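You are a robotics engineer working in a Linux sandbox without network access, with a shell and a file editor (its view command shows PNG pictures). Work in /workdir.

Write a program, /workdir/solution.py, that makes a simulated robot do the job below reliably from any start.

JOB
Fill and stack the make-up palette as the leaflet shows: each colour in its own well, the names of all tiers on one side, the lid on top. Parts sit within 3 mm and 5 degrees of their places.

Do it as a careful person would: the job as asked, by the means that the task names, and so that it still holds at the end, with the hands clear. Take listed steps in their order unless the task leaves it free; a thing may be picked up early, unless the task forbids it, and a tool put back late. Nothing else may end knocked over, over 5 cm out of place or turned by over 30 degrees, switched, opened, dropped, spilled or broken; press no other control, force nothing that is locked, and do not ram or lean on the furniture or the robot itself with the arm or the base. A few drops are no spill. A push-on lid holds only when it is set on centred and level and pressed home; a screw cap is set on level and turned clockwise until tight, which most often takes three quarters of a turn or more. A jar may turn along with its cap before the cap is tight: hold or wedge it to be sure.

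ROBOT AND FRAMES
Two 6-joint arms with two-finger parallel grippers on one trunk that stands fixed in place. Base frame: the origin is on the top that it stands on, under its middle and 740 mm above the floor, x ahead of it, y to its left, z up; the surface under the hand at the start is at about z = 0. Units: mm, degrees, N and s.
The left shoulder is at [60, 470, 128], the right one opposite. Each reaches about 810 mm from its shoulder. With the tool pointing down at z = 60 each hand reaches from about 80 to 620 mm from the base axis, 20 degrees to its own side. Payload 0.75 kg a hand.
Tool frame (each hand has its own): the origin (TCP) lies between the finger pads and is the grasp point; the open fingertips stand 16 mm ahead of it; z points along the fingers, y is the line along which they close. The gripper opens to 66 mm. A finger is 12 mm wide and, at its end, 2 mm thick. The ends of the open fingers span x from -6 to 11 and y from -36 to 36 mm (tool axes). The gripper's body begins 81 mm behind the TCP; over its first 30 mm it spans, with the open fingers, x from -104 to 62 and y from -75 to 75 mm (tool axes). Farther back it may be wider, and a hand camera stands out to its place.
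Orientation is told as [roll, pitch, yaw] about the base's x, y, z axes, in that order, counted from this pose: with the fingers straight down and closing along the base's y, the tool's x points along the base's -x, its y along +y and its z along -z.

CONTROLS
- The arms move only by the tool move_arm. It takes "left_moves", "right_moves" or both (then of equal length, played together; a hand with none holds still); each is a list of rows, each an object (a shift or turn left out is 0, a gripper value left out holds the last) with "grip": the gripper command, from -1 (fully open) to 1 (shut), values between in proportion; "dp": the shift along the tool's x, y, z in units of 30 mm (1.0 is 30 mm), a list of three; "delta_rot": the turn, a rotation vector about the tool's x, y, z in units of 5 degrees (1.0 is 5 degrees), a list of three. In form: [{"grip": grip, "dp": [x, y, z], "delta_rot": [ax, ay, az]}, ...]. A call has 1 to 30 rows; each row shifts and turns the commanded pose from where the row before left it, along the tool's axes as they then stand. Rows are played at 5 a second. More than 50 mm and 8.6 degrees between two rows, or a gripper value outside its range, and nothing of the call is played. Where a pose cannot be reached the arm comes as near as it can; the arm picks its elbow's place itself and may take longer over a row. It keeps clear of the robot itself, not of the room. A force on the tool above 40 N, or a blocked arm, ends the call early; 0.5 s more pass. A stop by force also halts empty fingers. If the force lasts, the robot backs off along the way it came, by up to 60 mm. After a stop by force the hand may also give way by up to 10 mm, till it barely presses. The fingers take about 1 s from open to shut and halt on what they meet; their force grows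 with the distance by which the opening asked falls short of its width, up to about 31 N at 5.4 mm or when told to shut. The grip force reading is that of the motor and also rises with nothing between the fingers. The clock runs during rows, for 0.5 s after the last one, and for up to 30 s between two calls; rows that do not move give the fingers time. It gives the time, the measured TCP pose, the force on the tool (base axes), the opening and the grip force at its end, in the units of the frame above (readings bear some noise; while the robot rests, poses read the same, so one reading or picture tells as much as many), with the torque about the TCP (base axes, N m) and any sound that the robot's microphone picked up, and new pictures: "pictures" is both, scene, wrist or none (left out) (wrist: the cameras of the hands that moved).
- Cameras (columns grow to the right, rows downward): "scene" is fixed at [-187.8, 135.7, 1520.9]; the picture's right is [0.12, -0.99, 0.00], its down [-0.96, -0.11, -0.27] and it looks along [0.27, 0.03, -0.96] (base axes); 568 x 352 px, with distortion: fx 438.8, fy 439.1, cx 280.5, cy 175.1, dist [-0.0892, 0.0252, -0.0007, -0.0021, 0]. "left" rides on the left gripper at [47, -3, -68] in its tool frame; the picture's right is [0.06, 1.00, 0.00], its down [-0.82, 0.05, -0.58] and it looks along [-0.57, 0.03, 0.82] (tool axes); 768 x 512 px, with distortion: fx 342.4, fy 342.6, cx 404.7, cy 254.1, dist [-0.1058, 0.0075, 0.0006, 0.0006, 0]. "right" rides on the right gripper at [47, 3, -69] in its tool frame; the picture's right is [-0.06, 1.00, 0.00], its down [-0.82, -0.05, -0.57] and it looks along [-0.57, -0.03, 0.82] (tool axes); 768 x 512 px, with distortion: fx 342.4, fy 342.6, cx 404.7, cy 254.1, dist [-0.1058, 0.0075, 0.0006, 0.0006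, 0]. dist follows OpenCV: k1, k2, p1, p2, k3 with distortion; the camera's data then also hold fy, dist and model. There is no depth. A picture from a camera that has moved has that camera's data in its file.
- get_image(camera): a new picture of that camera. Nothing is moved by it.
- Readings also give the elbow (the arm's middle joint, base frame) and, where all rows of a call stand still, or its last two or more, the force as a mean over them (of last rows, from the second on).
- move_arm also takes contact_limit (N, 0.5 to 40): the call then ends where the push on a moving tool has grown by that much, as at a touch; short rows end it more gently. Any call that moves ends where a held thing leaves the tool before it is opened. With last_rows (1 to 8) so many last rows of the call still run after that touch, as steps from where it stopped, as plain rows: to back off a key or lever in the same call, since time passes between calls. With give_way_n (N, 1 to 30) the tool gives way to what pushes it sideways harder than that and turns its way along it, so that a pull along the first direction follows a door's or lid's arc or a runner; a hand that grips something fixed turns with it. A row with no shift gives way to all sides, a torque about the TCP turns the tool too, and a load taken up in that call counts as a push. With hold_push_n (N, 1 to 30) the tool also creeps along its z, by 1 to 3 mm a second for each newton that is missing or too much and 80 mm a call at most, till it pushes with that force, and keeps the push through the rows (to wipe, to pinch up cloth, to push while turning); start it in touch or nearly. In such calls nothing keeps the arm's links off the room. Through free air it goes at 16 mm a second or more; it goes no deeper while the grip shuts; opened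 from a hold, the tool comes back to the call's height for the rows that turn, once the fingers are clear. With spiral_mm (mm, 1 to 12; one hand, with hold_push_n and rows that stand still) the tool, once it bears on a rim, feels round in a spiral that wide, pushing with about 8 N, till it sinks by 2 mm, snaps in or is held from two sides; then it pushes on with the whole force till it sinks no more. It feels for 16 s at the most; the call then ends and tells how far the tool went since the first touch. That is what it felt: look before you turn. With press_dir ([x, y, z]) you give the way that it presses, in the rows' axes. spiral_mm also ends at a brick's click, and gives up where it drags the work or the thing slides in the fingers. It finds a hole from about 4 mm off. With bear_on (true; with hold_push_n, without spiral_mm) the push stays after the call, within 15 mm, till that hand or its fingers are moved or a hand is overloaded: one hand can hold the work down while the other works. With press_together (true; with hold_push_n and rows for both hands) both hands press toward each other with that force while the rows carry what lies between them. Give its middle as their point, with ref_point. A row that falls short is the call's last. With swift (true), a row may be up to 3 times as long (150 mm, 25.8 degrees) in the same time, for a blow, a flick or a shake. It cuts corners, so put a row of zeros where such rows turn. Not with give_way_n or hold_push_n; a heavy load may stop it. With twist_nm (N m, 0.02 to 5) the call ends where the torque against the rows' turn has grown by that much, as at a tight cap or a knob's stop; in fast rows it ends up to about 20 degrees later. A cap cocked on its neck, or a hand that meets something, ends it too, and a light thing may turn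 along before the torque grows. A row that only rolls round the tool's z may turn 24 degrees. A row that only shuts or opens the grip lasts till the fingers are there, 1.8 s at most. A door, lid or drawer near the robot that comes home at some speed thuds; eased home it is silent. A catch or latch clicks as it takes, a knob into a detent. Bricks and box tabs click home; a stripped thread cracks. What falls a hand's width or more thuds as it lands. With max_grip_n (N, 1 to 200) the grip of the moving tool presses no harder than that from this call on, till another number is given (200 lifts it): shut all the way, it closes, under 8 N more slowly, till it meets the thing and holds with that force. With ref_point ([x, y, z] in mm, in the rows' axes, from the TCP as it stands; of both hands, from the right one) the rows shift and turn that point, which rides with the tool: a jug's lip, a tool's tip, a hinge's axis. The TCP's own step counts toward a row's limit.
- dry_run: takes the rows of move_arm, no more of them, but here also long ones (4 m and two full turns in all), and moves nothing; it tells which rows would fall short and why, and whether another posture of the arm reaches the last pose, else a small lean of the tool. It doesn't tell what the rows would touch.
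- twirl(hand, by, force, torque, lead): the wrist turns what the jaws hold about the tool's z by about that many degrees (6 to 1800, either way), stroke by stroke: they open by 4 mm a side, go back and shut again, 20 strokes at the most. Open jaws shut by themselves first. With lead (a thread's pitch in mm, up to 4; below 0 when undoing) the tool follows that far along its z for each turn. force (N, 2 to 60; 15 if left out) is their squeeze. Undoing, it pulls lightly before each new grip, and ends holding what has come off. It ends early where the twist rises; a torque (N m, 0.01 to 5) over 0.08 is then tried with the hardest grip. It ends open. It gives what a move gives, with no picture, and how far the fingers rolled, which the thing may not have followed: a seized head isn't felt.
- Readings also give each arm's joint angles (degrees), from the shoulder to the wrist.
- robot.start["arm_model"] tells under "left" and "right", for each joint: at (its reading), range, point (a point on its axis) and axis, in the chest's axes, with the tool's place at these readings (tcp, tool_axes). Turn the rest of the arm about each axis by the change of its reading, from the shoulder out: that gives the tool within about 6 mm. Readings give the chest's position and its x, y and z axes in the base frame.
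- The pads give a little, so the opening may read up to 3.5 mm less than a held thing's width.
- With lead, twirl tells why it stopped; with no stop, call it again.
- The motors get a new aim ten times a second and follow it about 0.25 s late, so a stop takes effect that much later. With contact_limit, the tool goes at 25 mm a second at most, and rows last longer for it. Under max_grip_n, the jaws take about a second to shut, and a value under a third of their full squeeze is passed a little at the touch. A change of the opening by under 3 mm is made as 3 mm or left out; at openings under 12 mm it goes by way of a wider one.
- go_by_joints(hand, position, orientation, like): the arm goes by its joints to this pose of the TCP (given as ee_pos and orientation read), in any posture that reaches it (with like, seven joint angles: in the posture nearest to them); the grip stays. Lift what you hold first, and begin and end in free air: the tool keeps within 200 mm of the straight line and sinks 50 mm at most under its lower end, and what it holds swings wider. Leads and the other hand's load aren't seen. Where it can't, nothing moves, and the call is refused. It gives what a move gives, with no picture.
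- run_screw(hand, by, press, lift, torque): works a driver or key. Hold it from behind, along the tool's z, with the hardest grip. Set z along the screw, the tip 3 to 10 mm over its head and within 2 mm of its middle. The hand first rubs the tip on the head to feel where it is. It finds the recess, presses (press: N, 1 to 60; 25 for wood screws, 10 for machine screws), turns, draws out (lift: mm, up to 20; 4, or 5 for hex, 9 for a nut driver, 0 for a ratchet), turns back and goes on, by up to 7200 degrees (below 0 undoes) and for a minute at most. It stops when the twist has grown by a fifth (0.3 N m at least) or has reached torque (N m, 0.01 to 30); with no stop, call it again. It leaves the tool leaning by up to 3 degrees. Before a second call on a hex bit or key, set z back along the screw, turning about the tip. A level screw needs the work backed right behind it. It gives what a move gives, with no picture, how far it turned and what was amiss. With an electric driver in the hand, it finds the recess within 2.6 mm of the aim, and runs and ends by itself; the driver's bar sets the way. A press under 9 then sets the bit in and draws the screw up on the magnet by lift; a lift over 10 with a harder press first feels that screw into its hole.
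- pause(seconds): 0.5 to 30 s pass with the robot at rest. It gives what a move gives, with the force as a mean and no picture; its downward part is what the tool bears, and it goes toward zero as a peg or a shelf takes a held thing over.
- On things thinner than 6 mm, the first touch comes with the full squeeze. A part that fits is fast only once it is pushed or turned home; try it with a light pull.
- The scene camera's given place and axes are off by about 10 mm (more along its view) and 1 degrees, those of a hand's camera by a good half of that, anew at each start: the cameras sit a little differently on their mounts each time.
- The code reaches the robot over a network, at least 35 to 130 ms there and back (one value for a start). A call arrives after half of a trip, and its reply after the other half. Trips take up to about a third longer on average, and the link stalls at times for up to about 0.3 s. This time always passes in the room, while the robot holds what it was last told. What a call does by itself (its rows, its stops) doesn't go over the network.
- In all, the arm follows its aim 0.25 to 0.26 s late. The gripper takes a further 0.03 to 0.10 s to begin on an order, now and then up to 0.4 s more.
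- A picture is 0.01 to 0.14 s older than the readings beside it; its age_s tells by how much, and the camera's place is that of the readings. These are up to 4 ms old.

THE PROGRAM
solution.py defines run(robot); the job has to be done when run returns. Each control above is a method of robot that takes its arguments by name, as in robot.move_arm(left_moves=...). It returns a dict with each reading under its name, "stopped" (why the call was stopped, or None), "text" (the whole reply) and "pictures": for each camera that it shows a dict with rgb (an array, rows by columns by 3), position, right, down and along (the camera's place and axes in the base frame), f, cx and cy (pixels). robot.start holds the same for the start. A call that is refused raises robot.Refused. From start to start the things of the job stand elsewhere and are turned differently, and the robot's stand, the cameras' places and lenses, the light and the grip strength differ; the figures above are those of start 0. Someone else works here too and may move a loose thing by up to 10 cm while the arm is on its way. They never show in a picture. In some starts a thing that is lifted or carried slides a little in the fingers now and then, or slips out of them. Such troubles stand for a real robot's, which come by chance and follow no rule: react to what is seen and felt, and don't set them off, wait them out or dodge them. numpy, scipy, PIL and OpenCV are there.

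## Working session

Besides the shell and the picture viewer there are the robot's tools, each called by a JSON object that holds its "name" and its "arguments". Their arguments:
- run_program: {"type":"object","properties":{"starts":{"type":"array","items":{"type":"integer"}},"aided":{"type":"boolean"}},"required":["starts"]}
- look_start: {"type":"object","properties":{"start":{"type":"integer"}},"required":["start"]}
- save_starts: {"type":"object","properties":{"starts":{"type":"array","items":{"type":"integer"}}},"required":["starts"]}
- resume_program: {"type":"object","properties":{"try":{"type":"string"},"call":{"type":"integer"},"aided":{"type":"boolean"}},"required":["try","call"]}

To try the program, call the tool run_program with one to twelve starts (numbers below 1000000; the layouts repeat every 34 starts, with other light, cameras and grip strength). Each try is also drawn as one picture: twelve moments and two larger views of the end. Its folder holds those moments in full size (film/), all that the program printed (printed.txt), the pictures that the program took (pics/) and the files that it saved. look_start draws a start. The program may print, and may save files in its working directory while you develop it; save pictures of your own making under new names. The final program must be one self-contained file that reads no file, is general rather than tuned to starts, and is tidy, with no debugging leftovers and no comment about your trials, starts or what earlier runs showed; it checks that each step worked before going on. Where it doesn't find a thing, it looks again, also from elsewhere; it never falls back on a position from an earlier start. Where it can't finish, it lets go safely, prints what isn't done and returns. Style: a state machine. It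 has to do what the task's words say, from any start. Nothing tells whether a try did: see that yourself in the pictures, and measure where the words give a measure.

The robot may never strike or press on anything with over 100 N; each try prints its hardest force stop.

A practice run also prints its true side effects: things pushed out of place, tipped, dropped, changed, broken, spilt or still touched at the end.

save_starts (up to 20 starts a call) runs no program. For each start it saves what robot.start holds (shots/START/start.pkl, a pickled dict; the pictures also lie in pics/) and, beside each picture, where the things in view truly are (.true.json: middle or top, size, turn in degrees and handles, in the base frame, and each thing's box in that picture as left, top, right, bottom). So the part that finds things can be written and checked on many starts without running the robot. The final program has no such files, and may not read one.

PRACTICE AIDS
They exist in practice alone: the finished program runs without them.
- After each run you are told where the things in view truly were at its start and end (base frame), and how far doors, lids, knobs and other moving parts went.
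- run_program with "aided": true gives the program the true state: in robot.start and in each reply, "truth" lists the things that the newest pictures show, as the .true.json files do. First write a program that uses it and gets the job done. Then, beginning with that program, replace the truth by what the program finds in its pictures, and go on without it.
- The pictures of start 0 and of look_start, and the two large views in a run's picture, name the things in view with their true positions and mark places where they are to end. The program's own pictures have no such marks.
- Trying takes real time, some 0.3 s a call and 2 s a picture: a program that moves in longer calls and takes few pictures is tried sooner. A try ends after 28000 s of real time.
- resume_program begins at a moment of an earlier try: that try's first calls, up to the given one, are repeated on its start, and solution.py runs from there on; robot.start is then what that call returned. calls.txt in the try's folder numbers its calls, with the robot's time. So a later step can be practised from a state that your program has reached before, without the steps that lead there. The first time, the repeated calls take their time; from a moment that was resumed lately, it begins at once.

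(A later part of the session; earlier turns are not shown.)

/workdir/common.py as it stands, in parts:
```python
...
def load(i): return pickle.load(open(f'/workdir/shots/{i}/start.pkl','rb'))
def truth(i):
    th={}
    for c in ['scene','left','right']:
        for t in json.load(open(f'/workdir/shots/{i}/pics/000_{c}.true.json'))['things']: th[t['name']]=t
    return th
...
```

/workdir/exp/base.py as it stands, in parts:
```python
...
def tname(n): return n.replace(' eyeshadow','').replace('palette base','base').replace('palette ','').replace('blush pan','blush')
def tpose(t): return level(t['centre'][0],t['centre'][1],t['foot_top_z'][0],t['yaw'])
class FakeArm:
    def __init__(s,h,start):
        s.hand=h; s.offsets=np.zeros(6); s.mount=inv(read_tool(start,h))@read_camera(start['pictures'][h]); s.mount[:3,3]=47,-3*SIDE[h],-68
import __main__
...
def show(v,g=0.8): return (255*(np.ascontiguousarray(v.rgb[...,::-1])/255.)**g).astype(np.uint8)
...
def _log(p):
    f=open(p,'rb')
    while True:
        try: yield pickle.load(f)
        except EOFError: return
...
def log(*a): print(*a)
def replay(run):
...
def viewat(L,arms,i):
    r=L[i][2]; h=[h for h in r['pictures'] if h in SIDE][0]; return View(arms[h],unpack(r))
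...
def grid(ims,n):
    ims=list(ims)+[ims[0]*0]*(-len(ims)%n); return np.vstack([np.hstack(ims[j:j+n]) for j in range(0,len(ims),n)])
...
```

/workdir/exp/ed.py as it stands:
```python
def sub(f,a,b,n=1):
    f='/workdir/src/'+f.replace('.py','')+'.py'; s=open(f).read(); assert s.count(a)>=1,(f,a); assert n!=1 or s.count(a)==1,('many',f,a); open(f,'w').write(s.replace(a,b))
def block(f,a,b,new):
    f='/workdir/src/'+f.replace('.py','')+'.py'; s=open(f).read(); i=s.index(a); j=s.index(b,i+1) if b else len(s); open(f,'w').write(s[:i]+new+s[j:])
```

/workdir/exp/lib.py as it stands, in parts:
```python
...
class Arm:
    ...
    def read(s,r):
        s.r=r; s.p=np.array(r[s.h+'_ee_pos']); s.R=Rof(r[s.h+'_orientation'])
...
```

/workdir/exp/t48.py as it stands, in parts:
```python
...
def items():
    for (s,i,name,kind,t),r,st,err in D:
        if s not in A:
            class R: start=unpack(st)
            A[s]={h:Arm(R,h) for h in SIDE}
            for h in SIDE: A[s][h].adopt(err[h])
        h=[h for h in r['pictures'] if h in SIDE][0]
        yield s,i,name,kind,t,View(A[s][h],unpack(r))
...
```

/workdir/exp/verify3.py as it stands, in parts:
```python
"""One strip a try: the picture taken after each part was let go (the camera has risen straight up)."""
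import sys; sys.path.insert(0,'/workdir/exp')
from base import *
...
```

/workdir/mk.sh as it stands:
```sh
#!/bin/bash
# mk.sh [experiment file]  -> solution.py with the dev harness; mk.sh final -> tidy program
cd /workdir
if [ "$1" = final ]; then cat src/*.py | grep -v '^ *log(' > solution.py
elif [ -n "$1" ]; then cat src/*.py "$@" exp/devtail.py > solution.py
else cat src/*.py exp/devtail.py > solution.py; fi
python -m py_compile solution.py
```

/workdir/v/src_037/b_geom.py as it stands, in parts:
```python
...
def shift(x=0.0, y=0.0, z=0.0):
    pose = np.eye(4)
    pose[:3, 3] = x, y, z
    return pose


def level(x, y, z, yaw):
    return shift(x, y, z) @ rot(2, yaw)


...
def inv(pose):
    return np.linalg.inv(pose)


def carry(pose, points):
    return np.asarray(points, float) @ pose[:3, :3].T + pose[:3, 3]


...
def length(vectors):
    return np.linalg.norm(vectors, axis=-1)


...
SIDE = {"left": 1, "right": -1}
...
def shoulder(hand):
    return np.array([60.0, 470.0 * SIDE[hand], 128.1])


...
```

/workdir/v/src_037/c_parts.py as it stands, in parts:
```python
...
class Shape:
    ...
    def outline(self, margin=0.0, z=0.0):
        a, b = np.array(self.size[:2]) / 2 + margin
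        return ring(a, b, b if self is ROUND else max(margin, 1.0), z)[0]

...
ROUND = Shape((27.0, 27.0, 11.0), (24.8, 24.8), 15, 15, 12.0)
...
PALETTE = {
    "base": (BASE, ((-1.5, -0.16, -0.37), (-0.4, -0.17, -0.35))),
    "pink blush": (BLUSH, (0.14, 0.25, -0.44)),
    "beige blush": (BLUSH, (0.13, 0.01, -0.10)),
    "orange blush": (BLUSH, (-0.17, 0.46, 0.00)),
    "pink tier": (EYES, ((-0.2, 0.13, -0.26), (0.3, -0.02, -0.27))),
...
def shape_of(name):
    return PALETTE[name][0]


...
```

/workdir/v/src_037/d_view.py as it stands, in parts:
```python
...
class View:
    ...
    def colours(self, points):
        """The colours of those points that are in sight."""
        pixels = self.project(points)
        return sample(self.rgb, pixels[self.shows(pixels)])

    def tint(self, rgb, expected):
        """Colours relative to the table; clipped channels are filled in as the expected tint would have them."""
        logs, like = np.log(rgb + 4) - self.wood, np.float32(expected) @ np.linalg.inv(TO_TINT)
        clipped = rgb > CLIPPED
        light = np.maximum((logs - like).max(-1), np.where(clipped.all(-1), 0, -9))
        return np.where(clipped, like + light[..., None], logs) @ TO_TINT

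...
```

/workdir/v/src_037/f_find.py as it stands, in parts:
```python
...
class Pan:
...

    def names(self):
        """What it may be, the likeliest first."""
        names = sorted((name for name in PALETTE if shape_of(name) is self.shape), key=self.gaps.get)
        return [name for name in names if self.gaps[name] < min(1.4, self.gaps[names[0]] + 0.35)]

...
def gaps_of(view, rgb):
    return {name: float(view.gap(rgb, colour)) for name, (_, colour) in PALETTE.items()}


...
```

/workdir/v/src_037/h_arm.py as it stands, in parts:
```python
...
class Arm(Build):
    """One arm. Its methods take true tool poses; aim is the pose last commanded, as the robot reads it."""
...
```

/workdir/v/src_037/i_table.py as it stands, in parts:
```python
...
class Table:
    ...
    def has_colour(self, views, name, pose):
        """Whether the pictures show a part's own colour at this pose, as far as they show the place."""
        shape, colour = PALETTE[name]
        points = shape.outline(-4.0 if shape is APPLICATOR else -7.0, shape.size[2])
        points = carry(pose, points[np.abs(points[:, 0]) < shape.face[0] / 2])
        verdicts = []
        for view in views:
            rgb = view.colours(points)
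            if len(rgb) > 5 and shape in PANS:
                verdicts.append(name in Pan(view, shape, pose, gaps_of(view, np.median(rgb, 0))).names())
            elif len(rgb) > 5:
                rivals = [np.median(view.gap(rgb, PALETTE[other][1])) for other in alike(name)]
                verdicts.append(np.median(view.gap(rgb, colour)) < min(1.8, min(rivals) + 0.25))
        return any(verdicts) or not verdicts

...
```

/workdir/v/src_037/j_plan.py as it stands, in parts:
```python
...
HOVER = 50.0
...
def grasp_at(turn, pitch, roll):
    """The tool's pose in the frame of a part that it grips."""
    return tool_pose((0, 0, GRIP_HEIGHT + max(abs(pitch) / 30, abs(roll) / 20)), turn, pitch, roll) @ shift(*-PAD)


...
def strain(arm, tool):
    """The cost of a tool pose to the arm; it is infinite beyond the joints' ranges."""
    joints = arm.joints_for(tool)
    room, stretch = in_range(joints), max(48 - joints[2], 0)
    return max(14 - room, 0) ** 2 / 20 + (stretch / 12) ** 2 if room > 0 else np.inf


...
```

View /workdir/v/a.png

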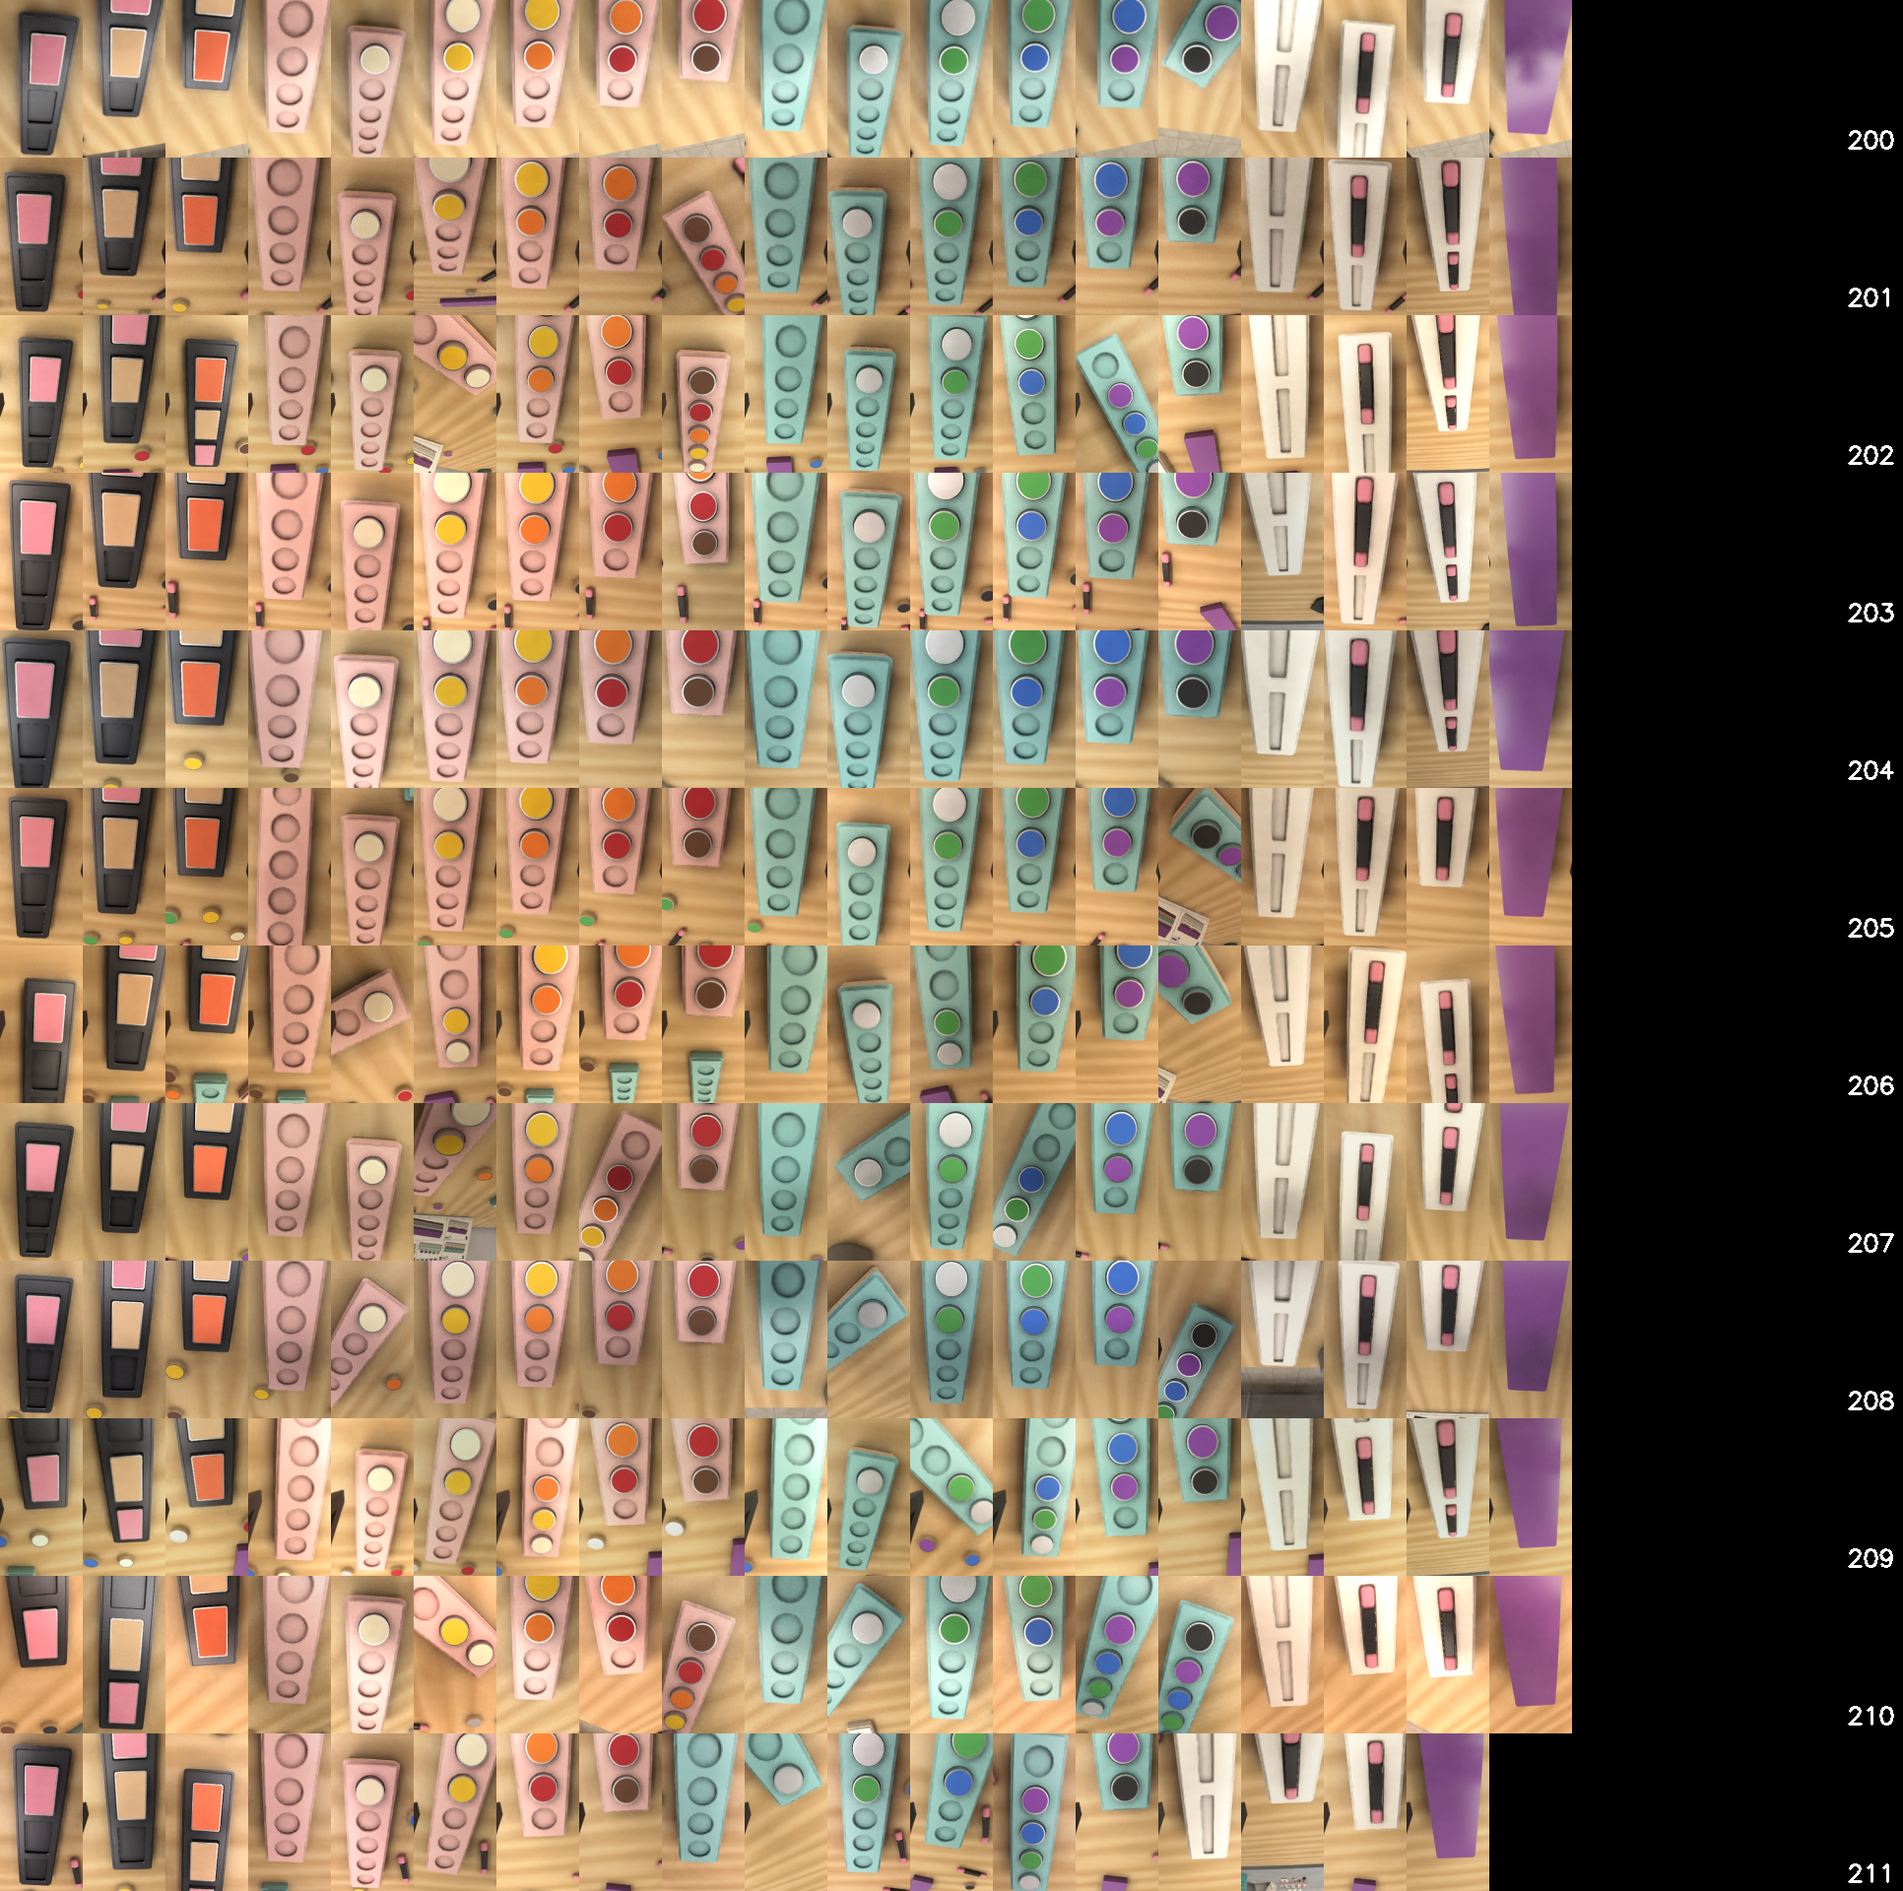

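```bash
cd /workdir; f(){ awk -v a="$2" -v b="$3" '/^[A-Z_]+ .*\[call/{match($0,/call [0-9]+/); c=substr($0,RSTART+5,RLENGTH-5)+0} c>=a&&c<=b' runs/$1/out.txt | grep -v "^CHOOSE\|stands\|^PREPARE\|^RELEASE" | cut -c1-150; echo; }; f 038_start207 144 156; f 038_start207 185 190; f 038_start210 232 256; grep -h "gripped" runs/038_start2*/out.txt | awk '{print}' | grep -E "\[ ?-?[3-9]\.[0-9]+ " | head
```

```text
  plan right turn 135 75 lean (35, 0) cost 15.4 spot False
APPROACH yellow pan [call 144]
  sight yellow pan [ 650.37 -109.27   -0.46] 89.1 moved [-0.36  0.31 -0.46] tilt 0.0 q 1.0 False
yellow pan: the yellow pan is not where it was
SEARCH yellow pan [call 146]
  found yellow pan [ 650.64 -108.9     0.  ] 108.5
  plan right turn 135 75 lean (35, 0) cost 20.4 spot False
APPROACH yellow pan [call 149]
  sight yellow pan [ 650.58 -109.06   -0.3 ] 89.1 moved [-0.16  0.06 -0.3 ] tilt 0.0 q 1.0 False
yellow pan: the yellow pan is not where it was
SEARCH yellow pan [call 151]
  found yellow pan [ 650.87 -109.11    0.  ] 114.9
  plan right turn 330 -300 lean (-35, 0) cost 21.9 spot False
APPROACH yellow pan [call 154]
  sight yellow pan [ 650.93 -108.54   -0.6 ] 89.5 moved [ 0.57 -0.06 -0.6 ] tilt 0.0 q 1.0 True
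GRASP yellow pan [call 155]
  sight yellow pan [ 651.1  -108.37   -0.35] 89.1 moved [ 0.17 -0.16  0.25] tilt 0.0 q 1.0 True
  at grasp [-0.14 -0.31 -1.22]
  gripped 26.0 [ 6.19 -4.04 -0.25] [0.6  0.46 0.01] q 0.72 tips 4.1

  plan right turn 0 210 lean (20, 0) cost 5.3 spot False
APPROACH red pan [call 185]
  sight red pan [ 408.   -205.09    0.02] 46.2 moved [ 0.52 -3.41  0.02] tilt 0.0 q 0.08 False
red pan: the red pan is not where it was
SEARCH red pan [call 187]
  found red pan [ 454.56 -187.65    0.  ] 95.2
  plan right turn 0 210 lean (20, 0) cost 5.3 spot False
APPROACH red pan [call 189]
  sight red pan [ 454.77 -187.48   -0.34] 46.2 moved [ 0.27 -0.04 -0.34] tilt 0.0 q 1.0 True
GRASP red pan [call 190]
  sight red pan [ 454.76 -187.6    -0.04] 46.2 moved [-0.1  -0.08  0.3 ] tilt 0.0 q 1.0 True
  at grasp [0.44 0.48 0.39]
  gripped 26.0 [-0.63 -0.01  0.3 ] [ 0.09  0.13 -0.04] q 0.72 tips 4.2

GRASP silver pan [call 233]
  sight silver pan [403.62   6.37   0.79] 26.8 moved [-0.18 -0.23  0.29] tilt 0.0 q 0.78 True
  at grasp [-0.31  0.59 -0.61]
  gripped 26.0 [ 0.61 -0.64  0.19] [-1.77 -2.63  0.08] q 0.56 tips 4.4
INSPECT silver pan [call 236]
LIFT silver pan [call 236]
ALIGN silver pan [call 237]
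  sight teal tier [194.27 -56.53  31.34] -131.9 moved [ 0.66  0.13 -0.64] tilt 0.0 q 0.59 True
LOWER silver pan [call 239]
  at 11 miss 0.88 [-0.48 -0.73 12.14]
  down [-0.09 -1.04  1.34] tips 4.4 F [0.2, -0.6, 7.9]
  swing 1.9 [-0.49 -1.1   3.18] [ 3.84 -0.94 -0.  ] q 0.58 (0.0, 0.0) 
silver pan: it does not go down
LIFT silver pan [call 243]
ALIGN silver pan [call 244]
silver pan: it does not sit well in the fingers
PUT_BACK silver pan [call 245]
LIFT silver pan [call 246]
LOWER silver pan [call 249]
  at 11 miss 0.38 [-0.01  0.37 13.02]
  down [0.43 0.06 2.25] tips 0.9 F [-2.9, 4.8, 5.1]
  down [ 0.19 -0.85 -1.1 ] tips 0.9 F [-4.2, 4.7, 3.3]
  plan left turn 75 -45 lean (0, 0) cost 0.6 spot False
APPROACH silver pan [call 256]
  sight silver pan [402.77   7.57   0.52] 31.0 moved [ 0.2   1.46 -0.12] tilt 0.0 q 1.0 True

  gripped 26.0 [ 6.19 -4.04 -0.25] [0.6  0.46 0.01] q 0.72 tips 4.1
```

```bash
cd /workdir; f(){ awk -v a="$2" -v b="$3" '/^[A-Z_]+ .*\[call/{match($0,/call [0-9]+/); c=substr($0,RSTART+5,RLENGTH-5)+0} c>=a&&c<=b' runs/$1/out.txt | grep -v "^CHOOSE\|stands\|^PREPARE\|^RELEASE" | cut -c1-150; echo; }; f 038_start207 157 170;  cat > /tmp/a.py <<'E'
import sys; sys.path.insert(0,'/workdir/exp')
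from base import *
ims=[]
L,arms=replay('038_start207')
for c in range(145,166):
    if L[c][2].get('pictures') and c not in (147,148,149,152,153,154,151):
        v=viewat(L,arms,c); ims.append(cv2.resize(show(v,1.0),(480,320),interpolation=cv2.INTER_AREA)); cv2.putText(ims[-1],str(c),(5,300),0,0.8,(255,255,255),2)
        if c<157:
            pose=level(650.5,-109,0,0); rgb=np.median(v.colours(carry(pose,ROUND.outline(-7.0,11))),0); g=gaps_of(v,rgb); print(c,rgb,np.exp(v.wood),v.tint(rgb,PALETTE['yellow pan'][1]),sorted((round(x,2),n) for n,x in g.items() if shape_of(n) is ROUND)[:3])
cv2.imwrite('/workdir/v/a.png',grid(ims[:8],4))
E
rm -f v/a.png; timeout 300 python3 /tmp/a.py 2>&1 | grep -v calibration | cut -c1-200
```

```text
INSPECT yellow pan [call 160]
LIFT yellow pan [call 160]
ALIGN yellow pan [call 161]
  sight pink tier [222.36 117.38  15.68] -4.7 moved [-0.47 -0.11  0.02] tilt 0.0 q 0.68 True
LOWER yellow pan [call 162]
  at 11 miss 0.5 [-0.39 -0.25 12.08]
  down [-0.5   0.74  1.84] tips 4.1 F [-0.9, -1.9, 4.6]
  swing 0.1 [-0.08 -0.13 -0.01] [-0.06  0.11  0.  ] q 0.72 (0.0, 0.0) 
CHECK yellow pan [call 168]
  sight pink tier [222.42 116.8   15.9 ] -4.9 moved [ 0.11 -0.58  0.21] tilt 0.0 q 0.67 True
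  check [ 1.05  0.28 -0.15] tilt 0.7 high 0.0 q 1.0 
  plan left turn 0 0 lean (0, 0) cost 0.0 spot False
APPROACH orange pan [call 170]
  sight orange pan [267.33 216.27  -0.4 ] 40.5 moved [-0.38 -1.   -0.4 ] tilt 0.0 q 1.0 True

146 [135.4   98.44  21.9 ] [155.83 124.05  84.3 ] [-0.49  0.08  0.99] [(1.44, 'yellow pan'), (3.76, 'orange pan'), (6.23, 'green pan')]
155 [162.37 123.13  28.98] [136.53 107.35  71.62] [-0.14  0.03  0.94] [(0.59, 'yellow pan'), (3.78, 'orange pan'), (5.87, 'green pan')]
156 [113.39  82.72  17.97] [133.47 104.48  69.99] [-0.49  0.06  0.97] [(1.26, 'yellow pan'), (3.78, 'orange pan'), (6.08, 'green pan')]
```

View /workdir/v/a.png

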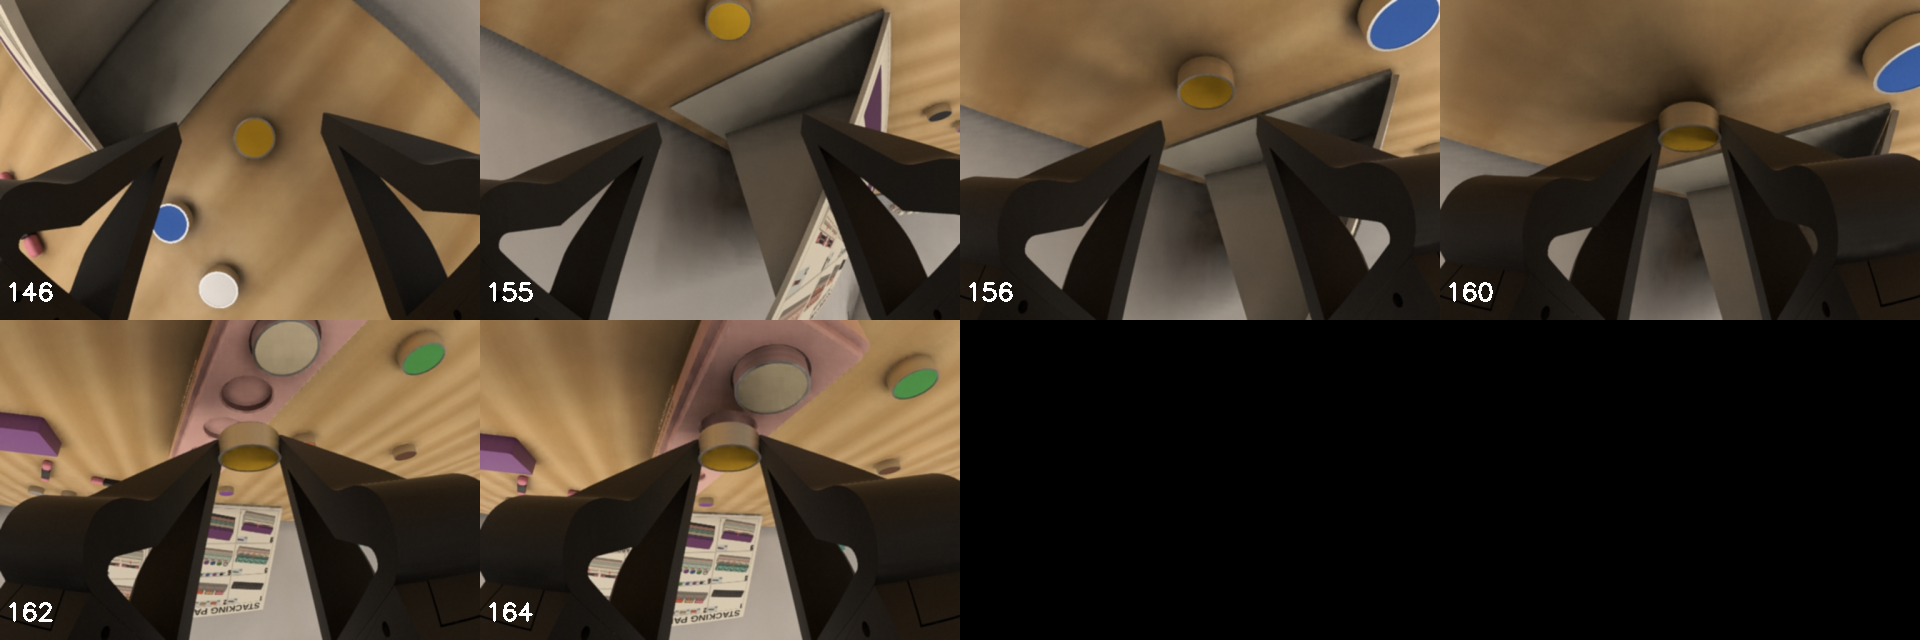

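```bash
cd /workdir; cat common.py | head -30; cat > /tmp/a.py <<'E'
import sys; sys.path.insert(0,'/workdir/exp')
from base import *
R=[]
for s in range(34):
    for n,t in truth(s).items():
        n=tname(n)
        if n in PALETTE or 'applicator' in n:
            c=np.array(t['centre'][:2]); r=[length(c-shoulder(h)[:2]) for h in SIDE]; R.append((min(r),max(r),s,n,c,length(c)))
print(len(R)); R.sort(key=lambda e:-e[0])
for e in R[:10]: print(round(e[0]),e[2:5])
print('near');
for e in R[::-1][:8]: print(round(e[0]),round(e[1]),e[2:5])
print('pole');
for e in sorted(R,key=lambda e:e[5])[:6]: print(round(e[5]),e[2:5])
print('far x');
for e in sorted(R,key=lambda e:-e[4][0])[:8]: print(e[2:5])
print('base',[(e[4].round(),round(e[0]),round(e[1])) for e in R if e[3]=='base'][:6])
st=load(0); 
class Rb: start=st
a=Arm(Rb,'right')
for r in range(600,800,15):
    p=shoulder('right')[:2]+r*np.array([0.85,0.527]); out=[]
    for pit in (0,20,28,35,45,55):
        tool=level(*p,0,31.8)@grasp_at(0,-pit,0); out.append(max(strain(a,tool),strain(a,shift(z=HOVER)@tool)))
    print(r,np.round(out,1))
E
timeout 300 python3 /tmp/a.py 2>&1 | cut -c1-260
```

```text
import numpy as np, pickle, json, cv2
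from scipy.spatial.transform import Rotation as Rot
R0=np.diag([-1.,1,-1])
def Rof(o): return Rot.from_euler('xyz',o,degrees=True).as_matrix()@R0
def load(i): return pickle.load(open(f'/workdir/shots/{i}/start.pkl','rb'))
def truth(i):
    th={}
    for c in ['scene','left','right']:
        for t in json.load(open(f'/workdir/shots/{i}/pics/000_{c}.true.json'))['things']: th[t['name']]=t
    return th
np.set_printoptions(precision=3,suppress=True,linewidth=200)
def Kof(c): return np.array([[c['f'],0,c['cx']],[0,c['fy'],c['cy']],[0,0,1.]])
def Rc(c): return np.array([c['right'],c['down'],c['along']]).T
def proj(c,P):
    P=np.asarray(P,float); Q=(P.reshape(-1,3)-c['position'])@Rc(c)
    return cv2.projectPoints(Q,np.zeros(3),np.zeros(3),Kof(c),np.array(c['dist']))[0].reshape(P.shape[:-1]+(2,))
def topview(c,z=10,x=(750,-100),y=(700,-700),s=1.0):
    Y,X=np.meshgrid(np.arange(y[0],y[1],-s),np.arange(x[0],x[1],-s))
    uv=proj(c,np.stack([X,Y,X*0+z],-1)).astype(np.float32)
    return cv2.remap(np.ascontiguousarray(c['rgb'][...,::-1]),uv[...,0],uv[...,1],cv2.INTER_CUBIC)
def pic(l): return l['pictures'][l['hand']]
def bgr(c): return np.ascontiguousarray(c['rgb'][...,::-1])
def montage(ims,n,path,rot=True,s=1.0):
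    ims=[cv2.rotate(i,cv2.ROTATE_180) if rot else i for i in ims]
    if s!=1: ims=[cv2.resize(i,None,fx=s,fy=s,interpolation=cv2.INTER_AREA if s<1 else cv2.INTER_CUBIC) for i in ims]
    while len(ims)%n: ims.append(ims[0]*0)
    cv2.imwrite(path,np.vstack([np.hstack(ims[j:j+n]) for j in range(0,len(ims),n)]))
544
690 (3, 'yellow pan', array([ 648., -108.]))
640 (25, 'beige blush', array([518.,  23.]))
639 (19, 'orange pan', array([494.,   1.]))
635 (1, 'silver pan', array([ 604., -143.]))
632 (10, 'orange pan', array([565.,  90.]))
631 (6, 'beige blush', array([483.,   2.]))
631 (11, 'pink blush', array([513., -31.]))
629 (10, 'red pan', array([496.,  16.]))
626 (3, 'blue pan', array([ 567., -102.]))
625 (2, 'pink blush', array([520.,  47.]))
near
124 819 (17, 'cream pan', array([ 85., 349.]))
145 796 (9, 'cream pan', array([ 77., 326.]))
165 843 (13, 'cream pan', array([186., 364.]))
167 875 (1, 'pink tier', array([208., 392.]))
170 793 (1, 'purple pan', array([138., 319.]))
170 867 (9, 'pink tier', array([207., 384.]))
178 887 (21, 'pink tier', array([225., 402.]))
179 895 (22, 'pink tier', array([228., 409.]))
pole
83 (17, 'yellow pan', array([82., 12.]))
99 (20, 'black pan', array([ 91., -40.]))
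112 (33, 'silver pan', array([ 73., -85.]))
113 (23, 'silver pan', array([ 63., -94.]))
118 (8, 'cream pan', array([116.,  23.]))
124 (5, 'black pan', array([122., -20.]))
far x
(3, 'yellow pan', array([ 648., -108.]))
(28, 'purple pan', array([618., 332.]))
(5, 'green pan', array([613., 200.]))
(2, 'yellow pan', array([ 613., -223.]))
(24, 'silver pan', array([ 612., -285.]))
(32, 'purple pan', array([607., 314.]))
(31, 'brown pan', array([606., 381.]))
(1, 'silver pan', array([ 604., -143.]))
base [(array([353.,  26.]), 532, 576), (array([275.,   0.]), 517, 517), (array([364.,  56.]), 514, 608), (array([320., -37.]), 505, 570), (array([332.,  48.]), 502, 585), (array([325.,  50.]), 497, 584)]
600 [inf 0.  0.  0.6 inf inf]
615 [inf 0.  0.  0.1 inf inf]
630 [inf  0.  0.  0. inf inf]
645 [inf 0.8 0.  0.  inf inf]
660 [ inf 16.3  0.   0.   6.7  inf]
675 [inf inf 0.8 0.  4.  inf]
690 [inf inf inf 0.1 1.8 inf]
705 [inf inf inf 2.4 0.3 inf]
720 [inf inf inf inf 0.3 inf]
735 [inf inf inf inf 3.4 inf]
750 [inf inf inf inf inf  5.]
765 [inf inf inf inf inf 8.6]
780 [inf inf inf inf inf inf]
795 [inf inf inf inf inf inf]
```

```bash
cd /workdir; cat > /tmp/e.py <<'E'
import sys; sys.path.insert(0,'/workdir/exp')
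from ed import *
sub('f_find',"""    def names(self):
        \"\"\"What it may be, the likeliest first.\"\"\"""","""    def names(self, limit=1.4):
        \"\"\"What it may be, the likeliest first.\"\"\"""")
sub('f_find',"min(1.4, self.gaps[names[0]] + 0.35)","min(limit, self.gaps[names[0]] + 0.35)")
sub('i_table',"np.median(rgb, 0))).names())","np.median(rgb, 0))).names(1.8))")
E
python3 /tmp/e.py; ./mk.sh; cp -r src v/src_039
```

```text
(no output)
```

{"name": "run_program", "arguments": {"starts": [212,213,214,215,216,217]}}

```text
start 212: the program ran to its end; ended at 946 s after 397 calls; force stops 0; side effects: none; picture: runs/039_start212/film.png
truly, at the start (base frame, mm): palette base middle [283.0, 30.0, 11.0], turned 85.0 degrees; pink blush pan middle [466.0, 53.0, 5.0], turned 49.0 degrees; beige blush pan middle [476.0, 301.0, 5.0], turned -91.0 degrees; orange blush pan middle [371.0, 150.0, 5.0], turned -12.0 degrees; pink palette tier middle [125.0, 288.0, 11.0], turned 25.0 degrees; cream eyeshadow pan middle [116.0, 23.0, 6.0], turned -86.0 degrees; yellow eyeshadow pan middle [554.0, -232.0, 6.0], turned -156.0 degrees; orange eyeshadow pan middle [424.0, 349.0, 6.0], turned 128.0 degrees; red eyeshadow pan middle [82.0, 118.0, 6.0], turned -56.0 degrees; brown eyeshadow pan middle [425.0, -302.0, 6.0], turned 52.0 degrees; teal palette tier middle [281.0, 299.0, 11.0], turned -92.0 degrees; silver eyeshadow pan middle [363.0, -438.0, 6.0], turned 145.0 degrees; green eyeshadow pan middle [373.0, 14.0, 6.0], turned -162.0 degrees; blue eyeshadow pan middle [255.0, -377.0, 6.0], turned 62.0 degrees; purple eyeshadow pan middle [196.0, 73.0, 6.0], turned 32.0 degrees; black eyeshadow pan middle [196.0, -66.0, 6.0],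 turned -179.0 degrees
truly, at the end (base frame, mm): palette base middle [283.0, 30.0, 11.0], turned 85.0 degrees; pink palette tier middle [283.0, 30.0, 27.0], turned 85.0 degrees; teal palette tier middle [284.0, 29.0, 43.0], turned 85.0 degrees; blue eyeshadow pan middle [284.0, 29.0, 54.0], turned -118.0 degrees; purple eyeshadow pan middle [287.0, 65.0, 54.0], turned 81.0 degrees; black eyeshadow pan middle [291.0, 102.0, 54.0], turned 118.0 degrees; white palette tier middle [284.0, 29.0, 59.0], turned 85.0 degrees; palette lid middle [285.0, 29.0, 72.0], turned -95.0 degrees; face tissues box middle [650.0, -580.0, 60.0], turned -81.0 degrees; pen pot middle [650.0, 580.0, 50.0], turned -99.0 degrees
calls 397 real 1006
ips 3.3 F [2.9, 6.9, 15.1]
RELEASE lid [call 393]
CHECK lid [call 395]
  check [0.65 0.63 0.35] tilt 0.3 high 0.9 q 0.86 
CHOOSE lid [call 396]
FINISH lid [call 396]
The palette is filled and closed.

start 213: the program ran to its end; ended at 901 s after 358 calls; force stops 0; side effects: none; picture: runs/039_start213/film.png
truly, at the start (base frame, mm): palette base middle [299.0, 73.0, 11.0], turned -108.0 degrees; pink blush pan middle [576.0, 356.0, 5.0], turned 92.0 degrees; beige blush pan middle [454.0, 369.0, 5.0], turned -15.0 degrees; orange blush pan middle [249.0, 239.0, 5.0], turned -78.0 degrees; pink palette tier middle [207.0, 384.0, 11.0], turned -94.0 degrees; cream eyeshadow pan middle [77.0, 326.0, 6.0], turned 12.0 degrees; yellow eyeshadow pan middle [425.0, 26.0, 6.0], turned 125.0 degrees; orange eyeshadow pan middle [208.0, 111.0, 6.0], turned -27.0 degrees; red eyeshadow pan middle [154.0, 210.0, 6.0], turned 130.0 degrees; brown eyeshadow pan middle [364.0, -133.0, 6.0], turned 131.0 degrees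; teal palette tier middle [308.0, 383.0, 11.0], turned -83.0 degrees; silver eyeshadow pan middle [439.0, -241.0, 6.0], turned 159.0 degrees; green eyeshadow pan middle [386.0, 322.0, 6.0], turned -167.0 degrees; blue eyeshadow pan middle [129.0, -154.0, 6.0], turned -86.0 degrees; purple eyeshadow pan middle [465.0, 113.0, 6.0], turned 75.0 degrees; black eyeshadow pan middle [445.0, -116.0, 6.0], turned 61.0 degrees
truly, at the end (base frame, mm): palette base middle [299.0, 73.0, 11.0], turned -108.0 degrees; pink palette tier middle [300.0, 73.0, 27.0], turned -108.0 degrees; teal palette tier middle [300.0, 74.0, 43.0], turned -108.0 degrees; white palette tier middle [301.0, 74.0, 59.0], turned -108.0 degrees; eyeshadow applicator middle [316.0, 119.0, 69.0], turned 72.0 degrees; eyeshadow applicator middle [286.0, 30.0, 69.0], turned -108.0 degrees; palette lid middle [301.0, 74.0, 72.0], turned -108.0 degrees; face tissues box middle [650.0, -480.0, 60.0], turned -81.0 degrees; pen pot middle [650.0, 680.0, 50.0], turned -99.0 degrees
calls 358 real 945
4.9 F [-3.2, -8.6, 1.1]
RELEASE lid [call 354]
CHECK lid [call 356]
  check [ 0.57  1.58 -0.15] tilt 0.5 high 0.7 q 0.87 
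CHOOSE lid [call 357]
FINISH lid [call 357]
The palette is filled and closed.

start 214: the program ran to its end; ended at 832 s after 362 calls; force stops 0; side effects: none; picture: runs/039_start214/film.png
truly, at the start (base frame, mm): palette base middle [213.0, -37.0, 11.0], turned 6.0 degrees; pink blush pan middle [410.0, -347.0, 5.0], turned -86.0 degrees; beige blush pan middle [476.0, -129.0, 5.0], turned 19.0 degrees; orange blush pan middle [192.0, -134.0, 5.0], turned 43.0 degrees; pink palette tier middle [257.0, 228.0, 11.0], turned -100.0 degrees; cream eyeshadow pan middle [384.0, -450.0, 6.0], turned 148.0 degrees; yellow eyeshadow pan middle [226.0, -198.0, 6.0], turned 39.0 degrees; orange eyeshadow pan middle [565.0, 90.0, 6.0], turned 63.0 degrees; red eyeshadow pan middle [496.0, 16.0, 6.0], turned 157.0 degrees; brown eyeshadow pan middle [326.0, 67.0, 6.0], turned -13.0 degrees; teal palette tier middle [415.0, 178.0, 11.0], turned -108.0 degrees; silver eyeshadow pan middle [177.0, -285.0, 6.0], turned 21.0 degrees; green eyeshadow pan middle [353.0, -194.0, 6.0], turned 98.0 degrees; blue eyeshadow pan middle [493.0, -417.0, 6.0], turned -91.0 degrees; purple eyeshadow pan middle [380.0, -49.0, 6.0], turned -164.0 degrees; black eyeshadow pan middle [334.0, -122.0, 6.0], turned 121.0 degrees
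truly, at the end (base frame, mm): palette base middle [213.0, -38.0, 11.0], turned 6.0 degrees; pink palette tier middle [214.0, -38.0, 27.0], turned 6.0 degrees; teal palette tier middle [213.0, -39.0, 43.0], turned 6.0 degrees; silver eyeshadow pan middle [141.0, -46.0, 54.0], turned -117.0 degrees; green eyeshadow pan middle [177.0, -42.0, 54.0], turned -28.0 degrees; purple eyeshadow pan middle [250.0, -35.0, 54.0], turned -175.0 degrees; black eyeshadow pan middle [286.0, -31.0, 54.0], turned 106.0 degrees; white palette tier middle [213.0, -38.0, 59.0], turned 6.0 degrees; eyeshadow applicator middle [259.0, -34.0, 69.0], turned -174.0 degrees; palette lid middle [213.0, -39.0, 72.0], turned 5.0 degrees; pen pot middle [700.0, 430.0, 50.0], turned -99.0 degrees
calls 362 real 923
6.0 F [-0.5, -1.1, 6.0]
RELEASE lid [call 358]
CHECK lid [call 360]
  check [ 1.08 -0.23 -0.1 ] tilt 0.6 high 1.0 q 0.86 
CHOOSE lid [call 361]
FINISH lid [call 361]
The palette is filled and closed.

start 215: the program ran to its end; ended at 1048 s after 432 calls; force stops 0; side effects: none; picture: runs/039_start215/film.png
truly, at the start (base frame, mm): palette base middle [329.0, 53.0, 11.0], turned -94.0 degrees; pink blush pan middle [513.0, -31.0, 5.0], turned 80.0 degrees; beige blush pan middle [477.0, 164.0, 5.0], turned -175.0 degrees; orange blush pan middle [571.0, 365.0, 5.0], turned -169.0 degrees; pink palette tier middle [163.0, 284.0, 11.0], turned 83.0 degrees; cream eyeshadow pan middle [142.0, 33.0, 6.0], turned 122.0 degrees; yellow eyeshadow pan middle [416.0, -58.0, 6.0], turned -68.0 degrees; orange eyeshadow pan middle [398.0, 93.0, 6.0], turned 27.0 degrees; red eyeshadow pan middle [238.0, 151.0, 6.0], turned -111.0 degrees; brown eyeshadow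 pan middle [201.0, -85.0, 6.0], turned 58.0 degrees; teal palette tier middle [386.0, 301.0, 11.0], turned -85.0 degrees; silver eyeshadow pan middle [482.0, -131.0, 6.0], turned -108.0 degrees; green eyeshadow pan middle [501.0, 231.0, 6.0], turned -61.0 degrees; blue eyeshadow pan middle [597.0, -270.0, 6.0], turned 17.0 degrees; purple eyeshadow pan middle [332.0, 453.0, 6.0], turned -91.0 degrees; black eyeshadow pan middle [410.0, 3.0, 6.0], turned -81.0 degrees
truly, at the end (base frame, mm): palette base middle [329.0, 53.0, 11.0], turned -94.0 degrees; pink palette tier middle [329.0, 53.0, 27.0], turned -94.0 degrees; teal palette tier middle [329.0, 53.0, 43.0], turned -94.0 degrees; white palette tier middle [329.0, 53.0, 59.0], turned -94.0 degrees; eyeshadow applicator middle [332.0, 100.0, 69.0], turned -94.0 degrees; eyeshadow applicator middle [326.0, 6.0, 69.0], turned 86.0 degrees; palette lid middle [329.0, 54.0, 72.0], turned -94.0 degrees; face tissues box middle [700.0, -530.0, 60.0], turned -81.0 degrees
calls 432 real 1099
3.6 F [-0.1, -1.8, 4.9]
RELEASE lid [call 428]
CHECK lid [call 430]
  check [-0.    0.44  0.15] tilt 0.3 high 0.6 q 0.86 
CHOOSE lid [call 431]
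FINISH lid [call 431]
The palette is filled and closed.

start 216: the program ran to its end; ended at 1103 s after 429 calls; force stops 0; side effects: none; picture: runs/039_start216/film.png
truly, at the start (base frame, mm): palette base middle [364.0, 56.0, 11.0], turned -90.0 degrees; pink blush pan middle [244.0, 235.0, 5.0], turned 56.0 degrees; beige blush pan middle [465.0, 283.0, 5.0], turned -161.0 degrees; orange blush pan middle [481.0, 40.0, 5.0], turned 175.0 degrees; pink palette tier middle [241.0, 433.0, 11.0], turned 98.0 degrees; cream eyeshadow pan middle [299.0, -119.0, 6.0], turned -127.0 degrees; yellow eyeshadow pan middle [463.0, -179.0, 6.0], turned 27.0 degrees; orange eyeshadow pan middle [493.0, 133.0, 6.0], turned -162.0 degrees; red eyeshadow pan middle [380.0, -87.0, 6.0], turned 26.0 degrees; brown eyeshadow pan middle [595.0, 310.0, 6.0], turned -78.0 degrees; teal palette tier middle [377.0, 309.0, 11.0], turned -90.0 degrees; silver eyeshadow pan middle [411.0, -160.0, 6.0], turned -111.0 degrees; green eyeshadow pan middle [116.0, 120.0, 6.0], turned -92.0 degrees; blue eyeshadow pan middle [169.0, 142.0, 6.0], turned -109.0 degrees; purple eyeshadow pan middle [503.0, 410.0, 6.0], turned 110.0 degrees; black eyeshadow pan middle [288.0, -9.0, 6.0], turned -46.0 degrees
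truly, at the end (base frame, mm): palette base middle [364.0, 56.0, 11.0], turned -90.0 degrees; pink palette tier middle [364.0, 56.0, 27.0], turned -90.0 degrees; teal palette tier middle [363.0, 57.0, 43.0], turned -90.0 degrees; white palette tier middle [363.0, 57.0, 59.0], turned -90.0 degrees; eyeshadow applicator middle [364.0, 10.0, 69.0], turned -90.0 degrees; eyeshadow applicator middle [363.0, 104.0, 69.0], turned 90.0 degrees; palette lid middle [363.0, 58.0, 72.0], turned -90.0 degrees; face tissues box middle [700.0, -530.0, 60.0], turned -81.0 degrees
calls 429 real 1142
 3.1 F [3.5, 5.5, 7.9]
RELEASE lid [call 425]
CHECK lid [call 427]
  check [ 0.44  0.79 -0.58] tilt 0.3 high -0.1 q 0.87 
CHOOSE lid [call 428]
FINISH lid [call 428]
The palette is filled and closed.

start 217: the program ran to its end; ended at 1006 s after 502 calls; force stops 0; side effects: none; picture: runs/039_start217/film.png
truly, at the start (base frame, mm): palette base middle [149.0, 226.0, 11.0], turned -66.0 degrees; pink blush pan middle [440.0, 247.0, 5.0], turned 1.0 degrees; beige blush pan middle [359.0, 100.0, 5.0], turned -142.0 degrees; orange blush pan middle [534.0, 434.0, 5.0], turned 29.0 degrees; pink palette tier middle [271.0, 370.0, 11.0], turned -93.0 degrees; cream eyeshadow pan middle [186.0, 364.0, 6.0], turned -43.0 degrees; yellow eyeshadow pan middle [124.0, -70.0, 6.0], turned -14.0 degrees; orange eyeshadow pan middle [391.0, 459.0, 6.0], turned 70.0 degrees; red eyeshadow pan middle [392.0, 10.0, 6.0], turned 143.0 degrees; brown eyeshadow pan middle [248.0, 228.0, 6.0], turned -100.0 degrees; teal palette tier middle [450.0, 542.0, 11.0], turned 3.0 degrees; silver eyeshadow pan middle [425.0, -54.0, 6.0], turned 129.0 degrees; green eyeshadow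 pan middle [298.0, 161.0, 6.0], turned 84.0 degrees; blue eyeshadow pan middle [352.0, 295.0, 6.0], turned 87.0 degrees; purple eyeshadow pan middle [383.0, 379.0, 6.0], turned -155.0 degrees; black eyeshadow pan middle [278.0, 91.0, 6.0], turned 155.0 degrees
truly, at the end (base frame, mm): palette base middle [149.0, 226.0, 11.0], turned -66.0 degrees; pink palette tier middle [149.0, 225.0, 27.0], turned -66.0 degrees; teal palette tier middle [149.0, 224.0, 43.0], turned -66.0 degrees; white palette tier middle [148.0, 224.0, 59.0], turned -66.0 degrees; palette lid middle [149.0, 224.0, 72.0], turned 114.0 degrees; face tissues box middle [700.0, -430.0, 60.0], turned -81.0 degrees
calls 502 real 1088
5.3 F [0.1, -0.6, 10.2]
RELEASE lid [call 498]
CHECK lid [call 500]
  check [ 0.59 -0.85 -0.46] tilt 0.3 high 0.1 q 0.87 
CHOOSE lid [call 501]
FINISH lid [call 501]
The palette is filled and closed.
```

```bash
cd /workdir; python3 exp/sumry.py 039 | cut -c1-130 | grep -v "right height" | head -70
```

```text
039_start212 calls 396 relays 0
   ~red pan@202 held [-0.15 -0.02 -3.15] [-0.02  0.24 -0.  ] slid 3.2 q 0.75 opening 26.0
   LOWER@204 red pan: it does not go down
   ~second applicator@374 held [ 0.26  0.01 -2.08] [-0.01 -0.31  0.07] slid 2.3 q 0.77 opening 10.2
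   FINISH@396 The palette is filled and closed.
039_start213 calls 357 relays 1
   FINISH@357 The palette is filled and closed.
039_start214 calls 361 relays 0
   FINISH@361 The palette is filled and closed.
039_start215 calls 431 relays 1
   ALIGN@83 orange blush: align ended early (stopped in row 9 (left hand): the held thing left the tool; the commanded pos
   RECOVER@84 orange blush: the orange blush is not where it was
   ~orange blush@93 held [ 0.2   0.06 -1.71] [ 0.05 -1.6  -0.  ] slid 2.4 q 0.78 opening 29.3
   LOWER@175 yellow pan: it does not go down
   ~purple pan@332 held [ 0.12  0.07 -2.09] [0.07 0.17 0.  ] slid 2.1 q 0.72 opening 25.8
   FINISH@431 The palette is filled and closed.
039_start216 calls 428 relays 2
   LOWER@48 pink blush: it does not go down
   LOWER@139 cream pan: it does not go down
   READ_NAME@219 teal tier: the teal tier is not where it was
   ~teal tier@234 held [ 0.1   0.01 -5.07] [-0.01  0.12 -0.03] slid 5.3 q 0.73 opening 53.6
   LOWER@268 silver pan: it does not go down
   FINISH@428 The palette is filled and closed.
039_start217 calls 501 relays 3
   LOWER@65 pink blush: it does not go down
   LOWER@318 green pan: it does not go down
   LOWER@432 first applicator: it does not go down
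   FINISH@501 The palette is filled and closed.
at grasp 126 xy [0.65 1.12 1.93] z [-1.74 -0.95 -0.04  1.23  1.71]
gripped 126 xy [0.51 1.43 3.  ] z [-3.45 -0.83  0.29  1.54  3.84]
down 141 xy [0.47 0.86 1.84] z [-1.9  -0.34  0.68  2.25  5.26]
stages [  0 105  16  11   9] slid [2.4  4.46 5.05]
```

```bash
cd /workdir; cat > /tmp/a.py <<'E'
import sys; sys.path.insert(0,'/workdir/exp')
from base import *
from base import _log
O=[];J=[]
for d in sorted(glob.glob('/workdir/runs/03[0-6]_*')+glob.glob('/workdir/runs/02[5-8]_*')):
    if not os.path.exists(d+'/log.pk') or 'filled and closed' not in open(d+'/out.txt').read(): continue
    T={}
    for n,k,r in _log(d+'/log.pk'):
        for t in r.get('truth',[]): T[tname(t['name'])]=t
    S=[T.get(n) for n in ('base','pink tier','teal tier','white tier','lid')]
    if all(S) and all(s['centre'][2]>10+15*i for i,s in enumerate(S)):
        P=[carry(inv(tpose(S[0])),s['centre'])[:2] for s in S]; O.append(P[-1]); J+=list(np.diff(P,axis=0))
O=np.array(O);J=np.array(J); print(len(O),'lid-base',np.sort(length(O)).round(1),'\nrms along/across',np.sqrt((O**2).mean(0)),'joint rms',np.sqrt((J**2).mean(0)),'max',abs(J).max(0))
E
timeout 550 python3 /tmp/a.py 2>&1 | cut -c1-300
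```

```text
2 lid-base [1. 1.] 
rms along/across [0.89 0.46] joint rms [0.38 0.59] max [0.89 1.35]
```

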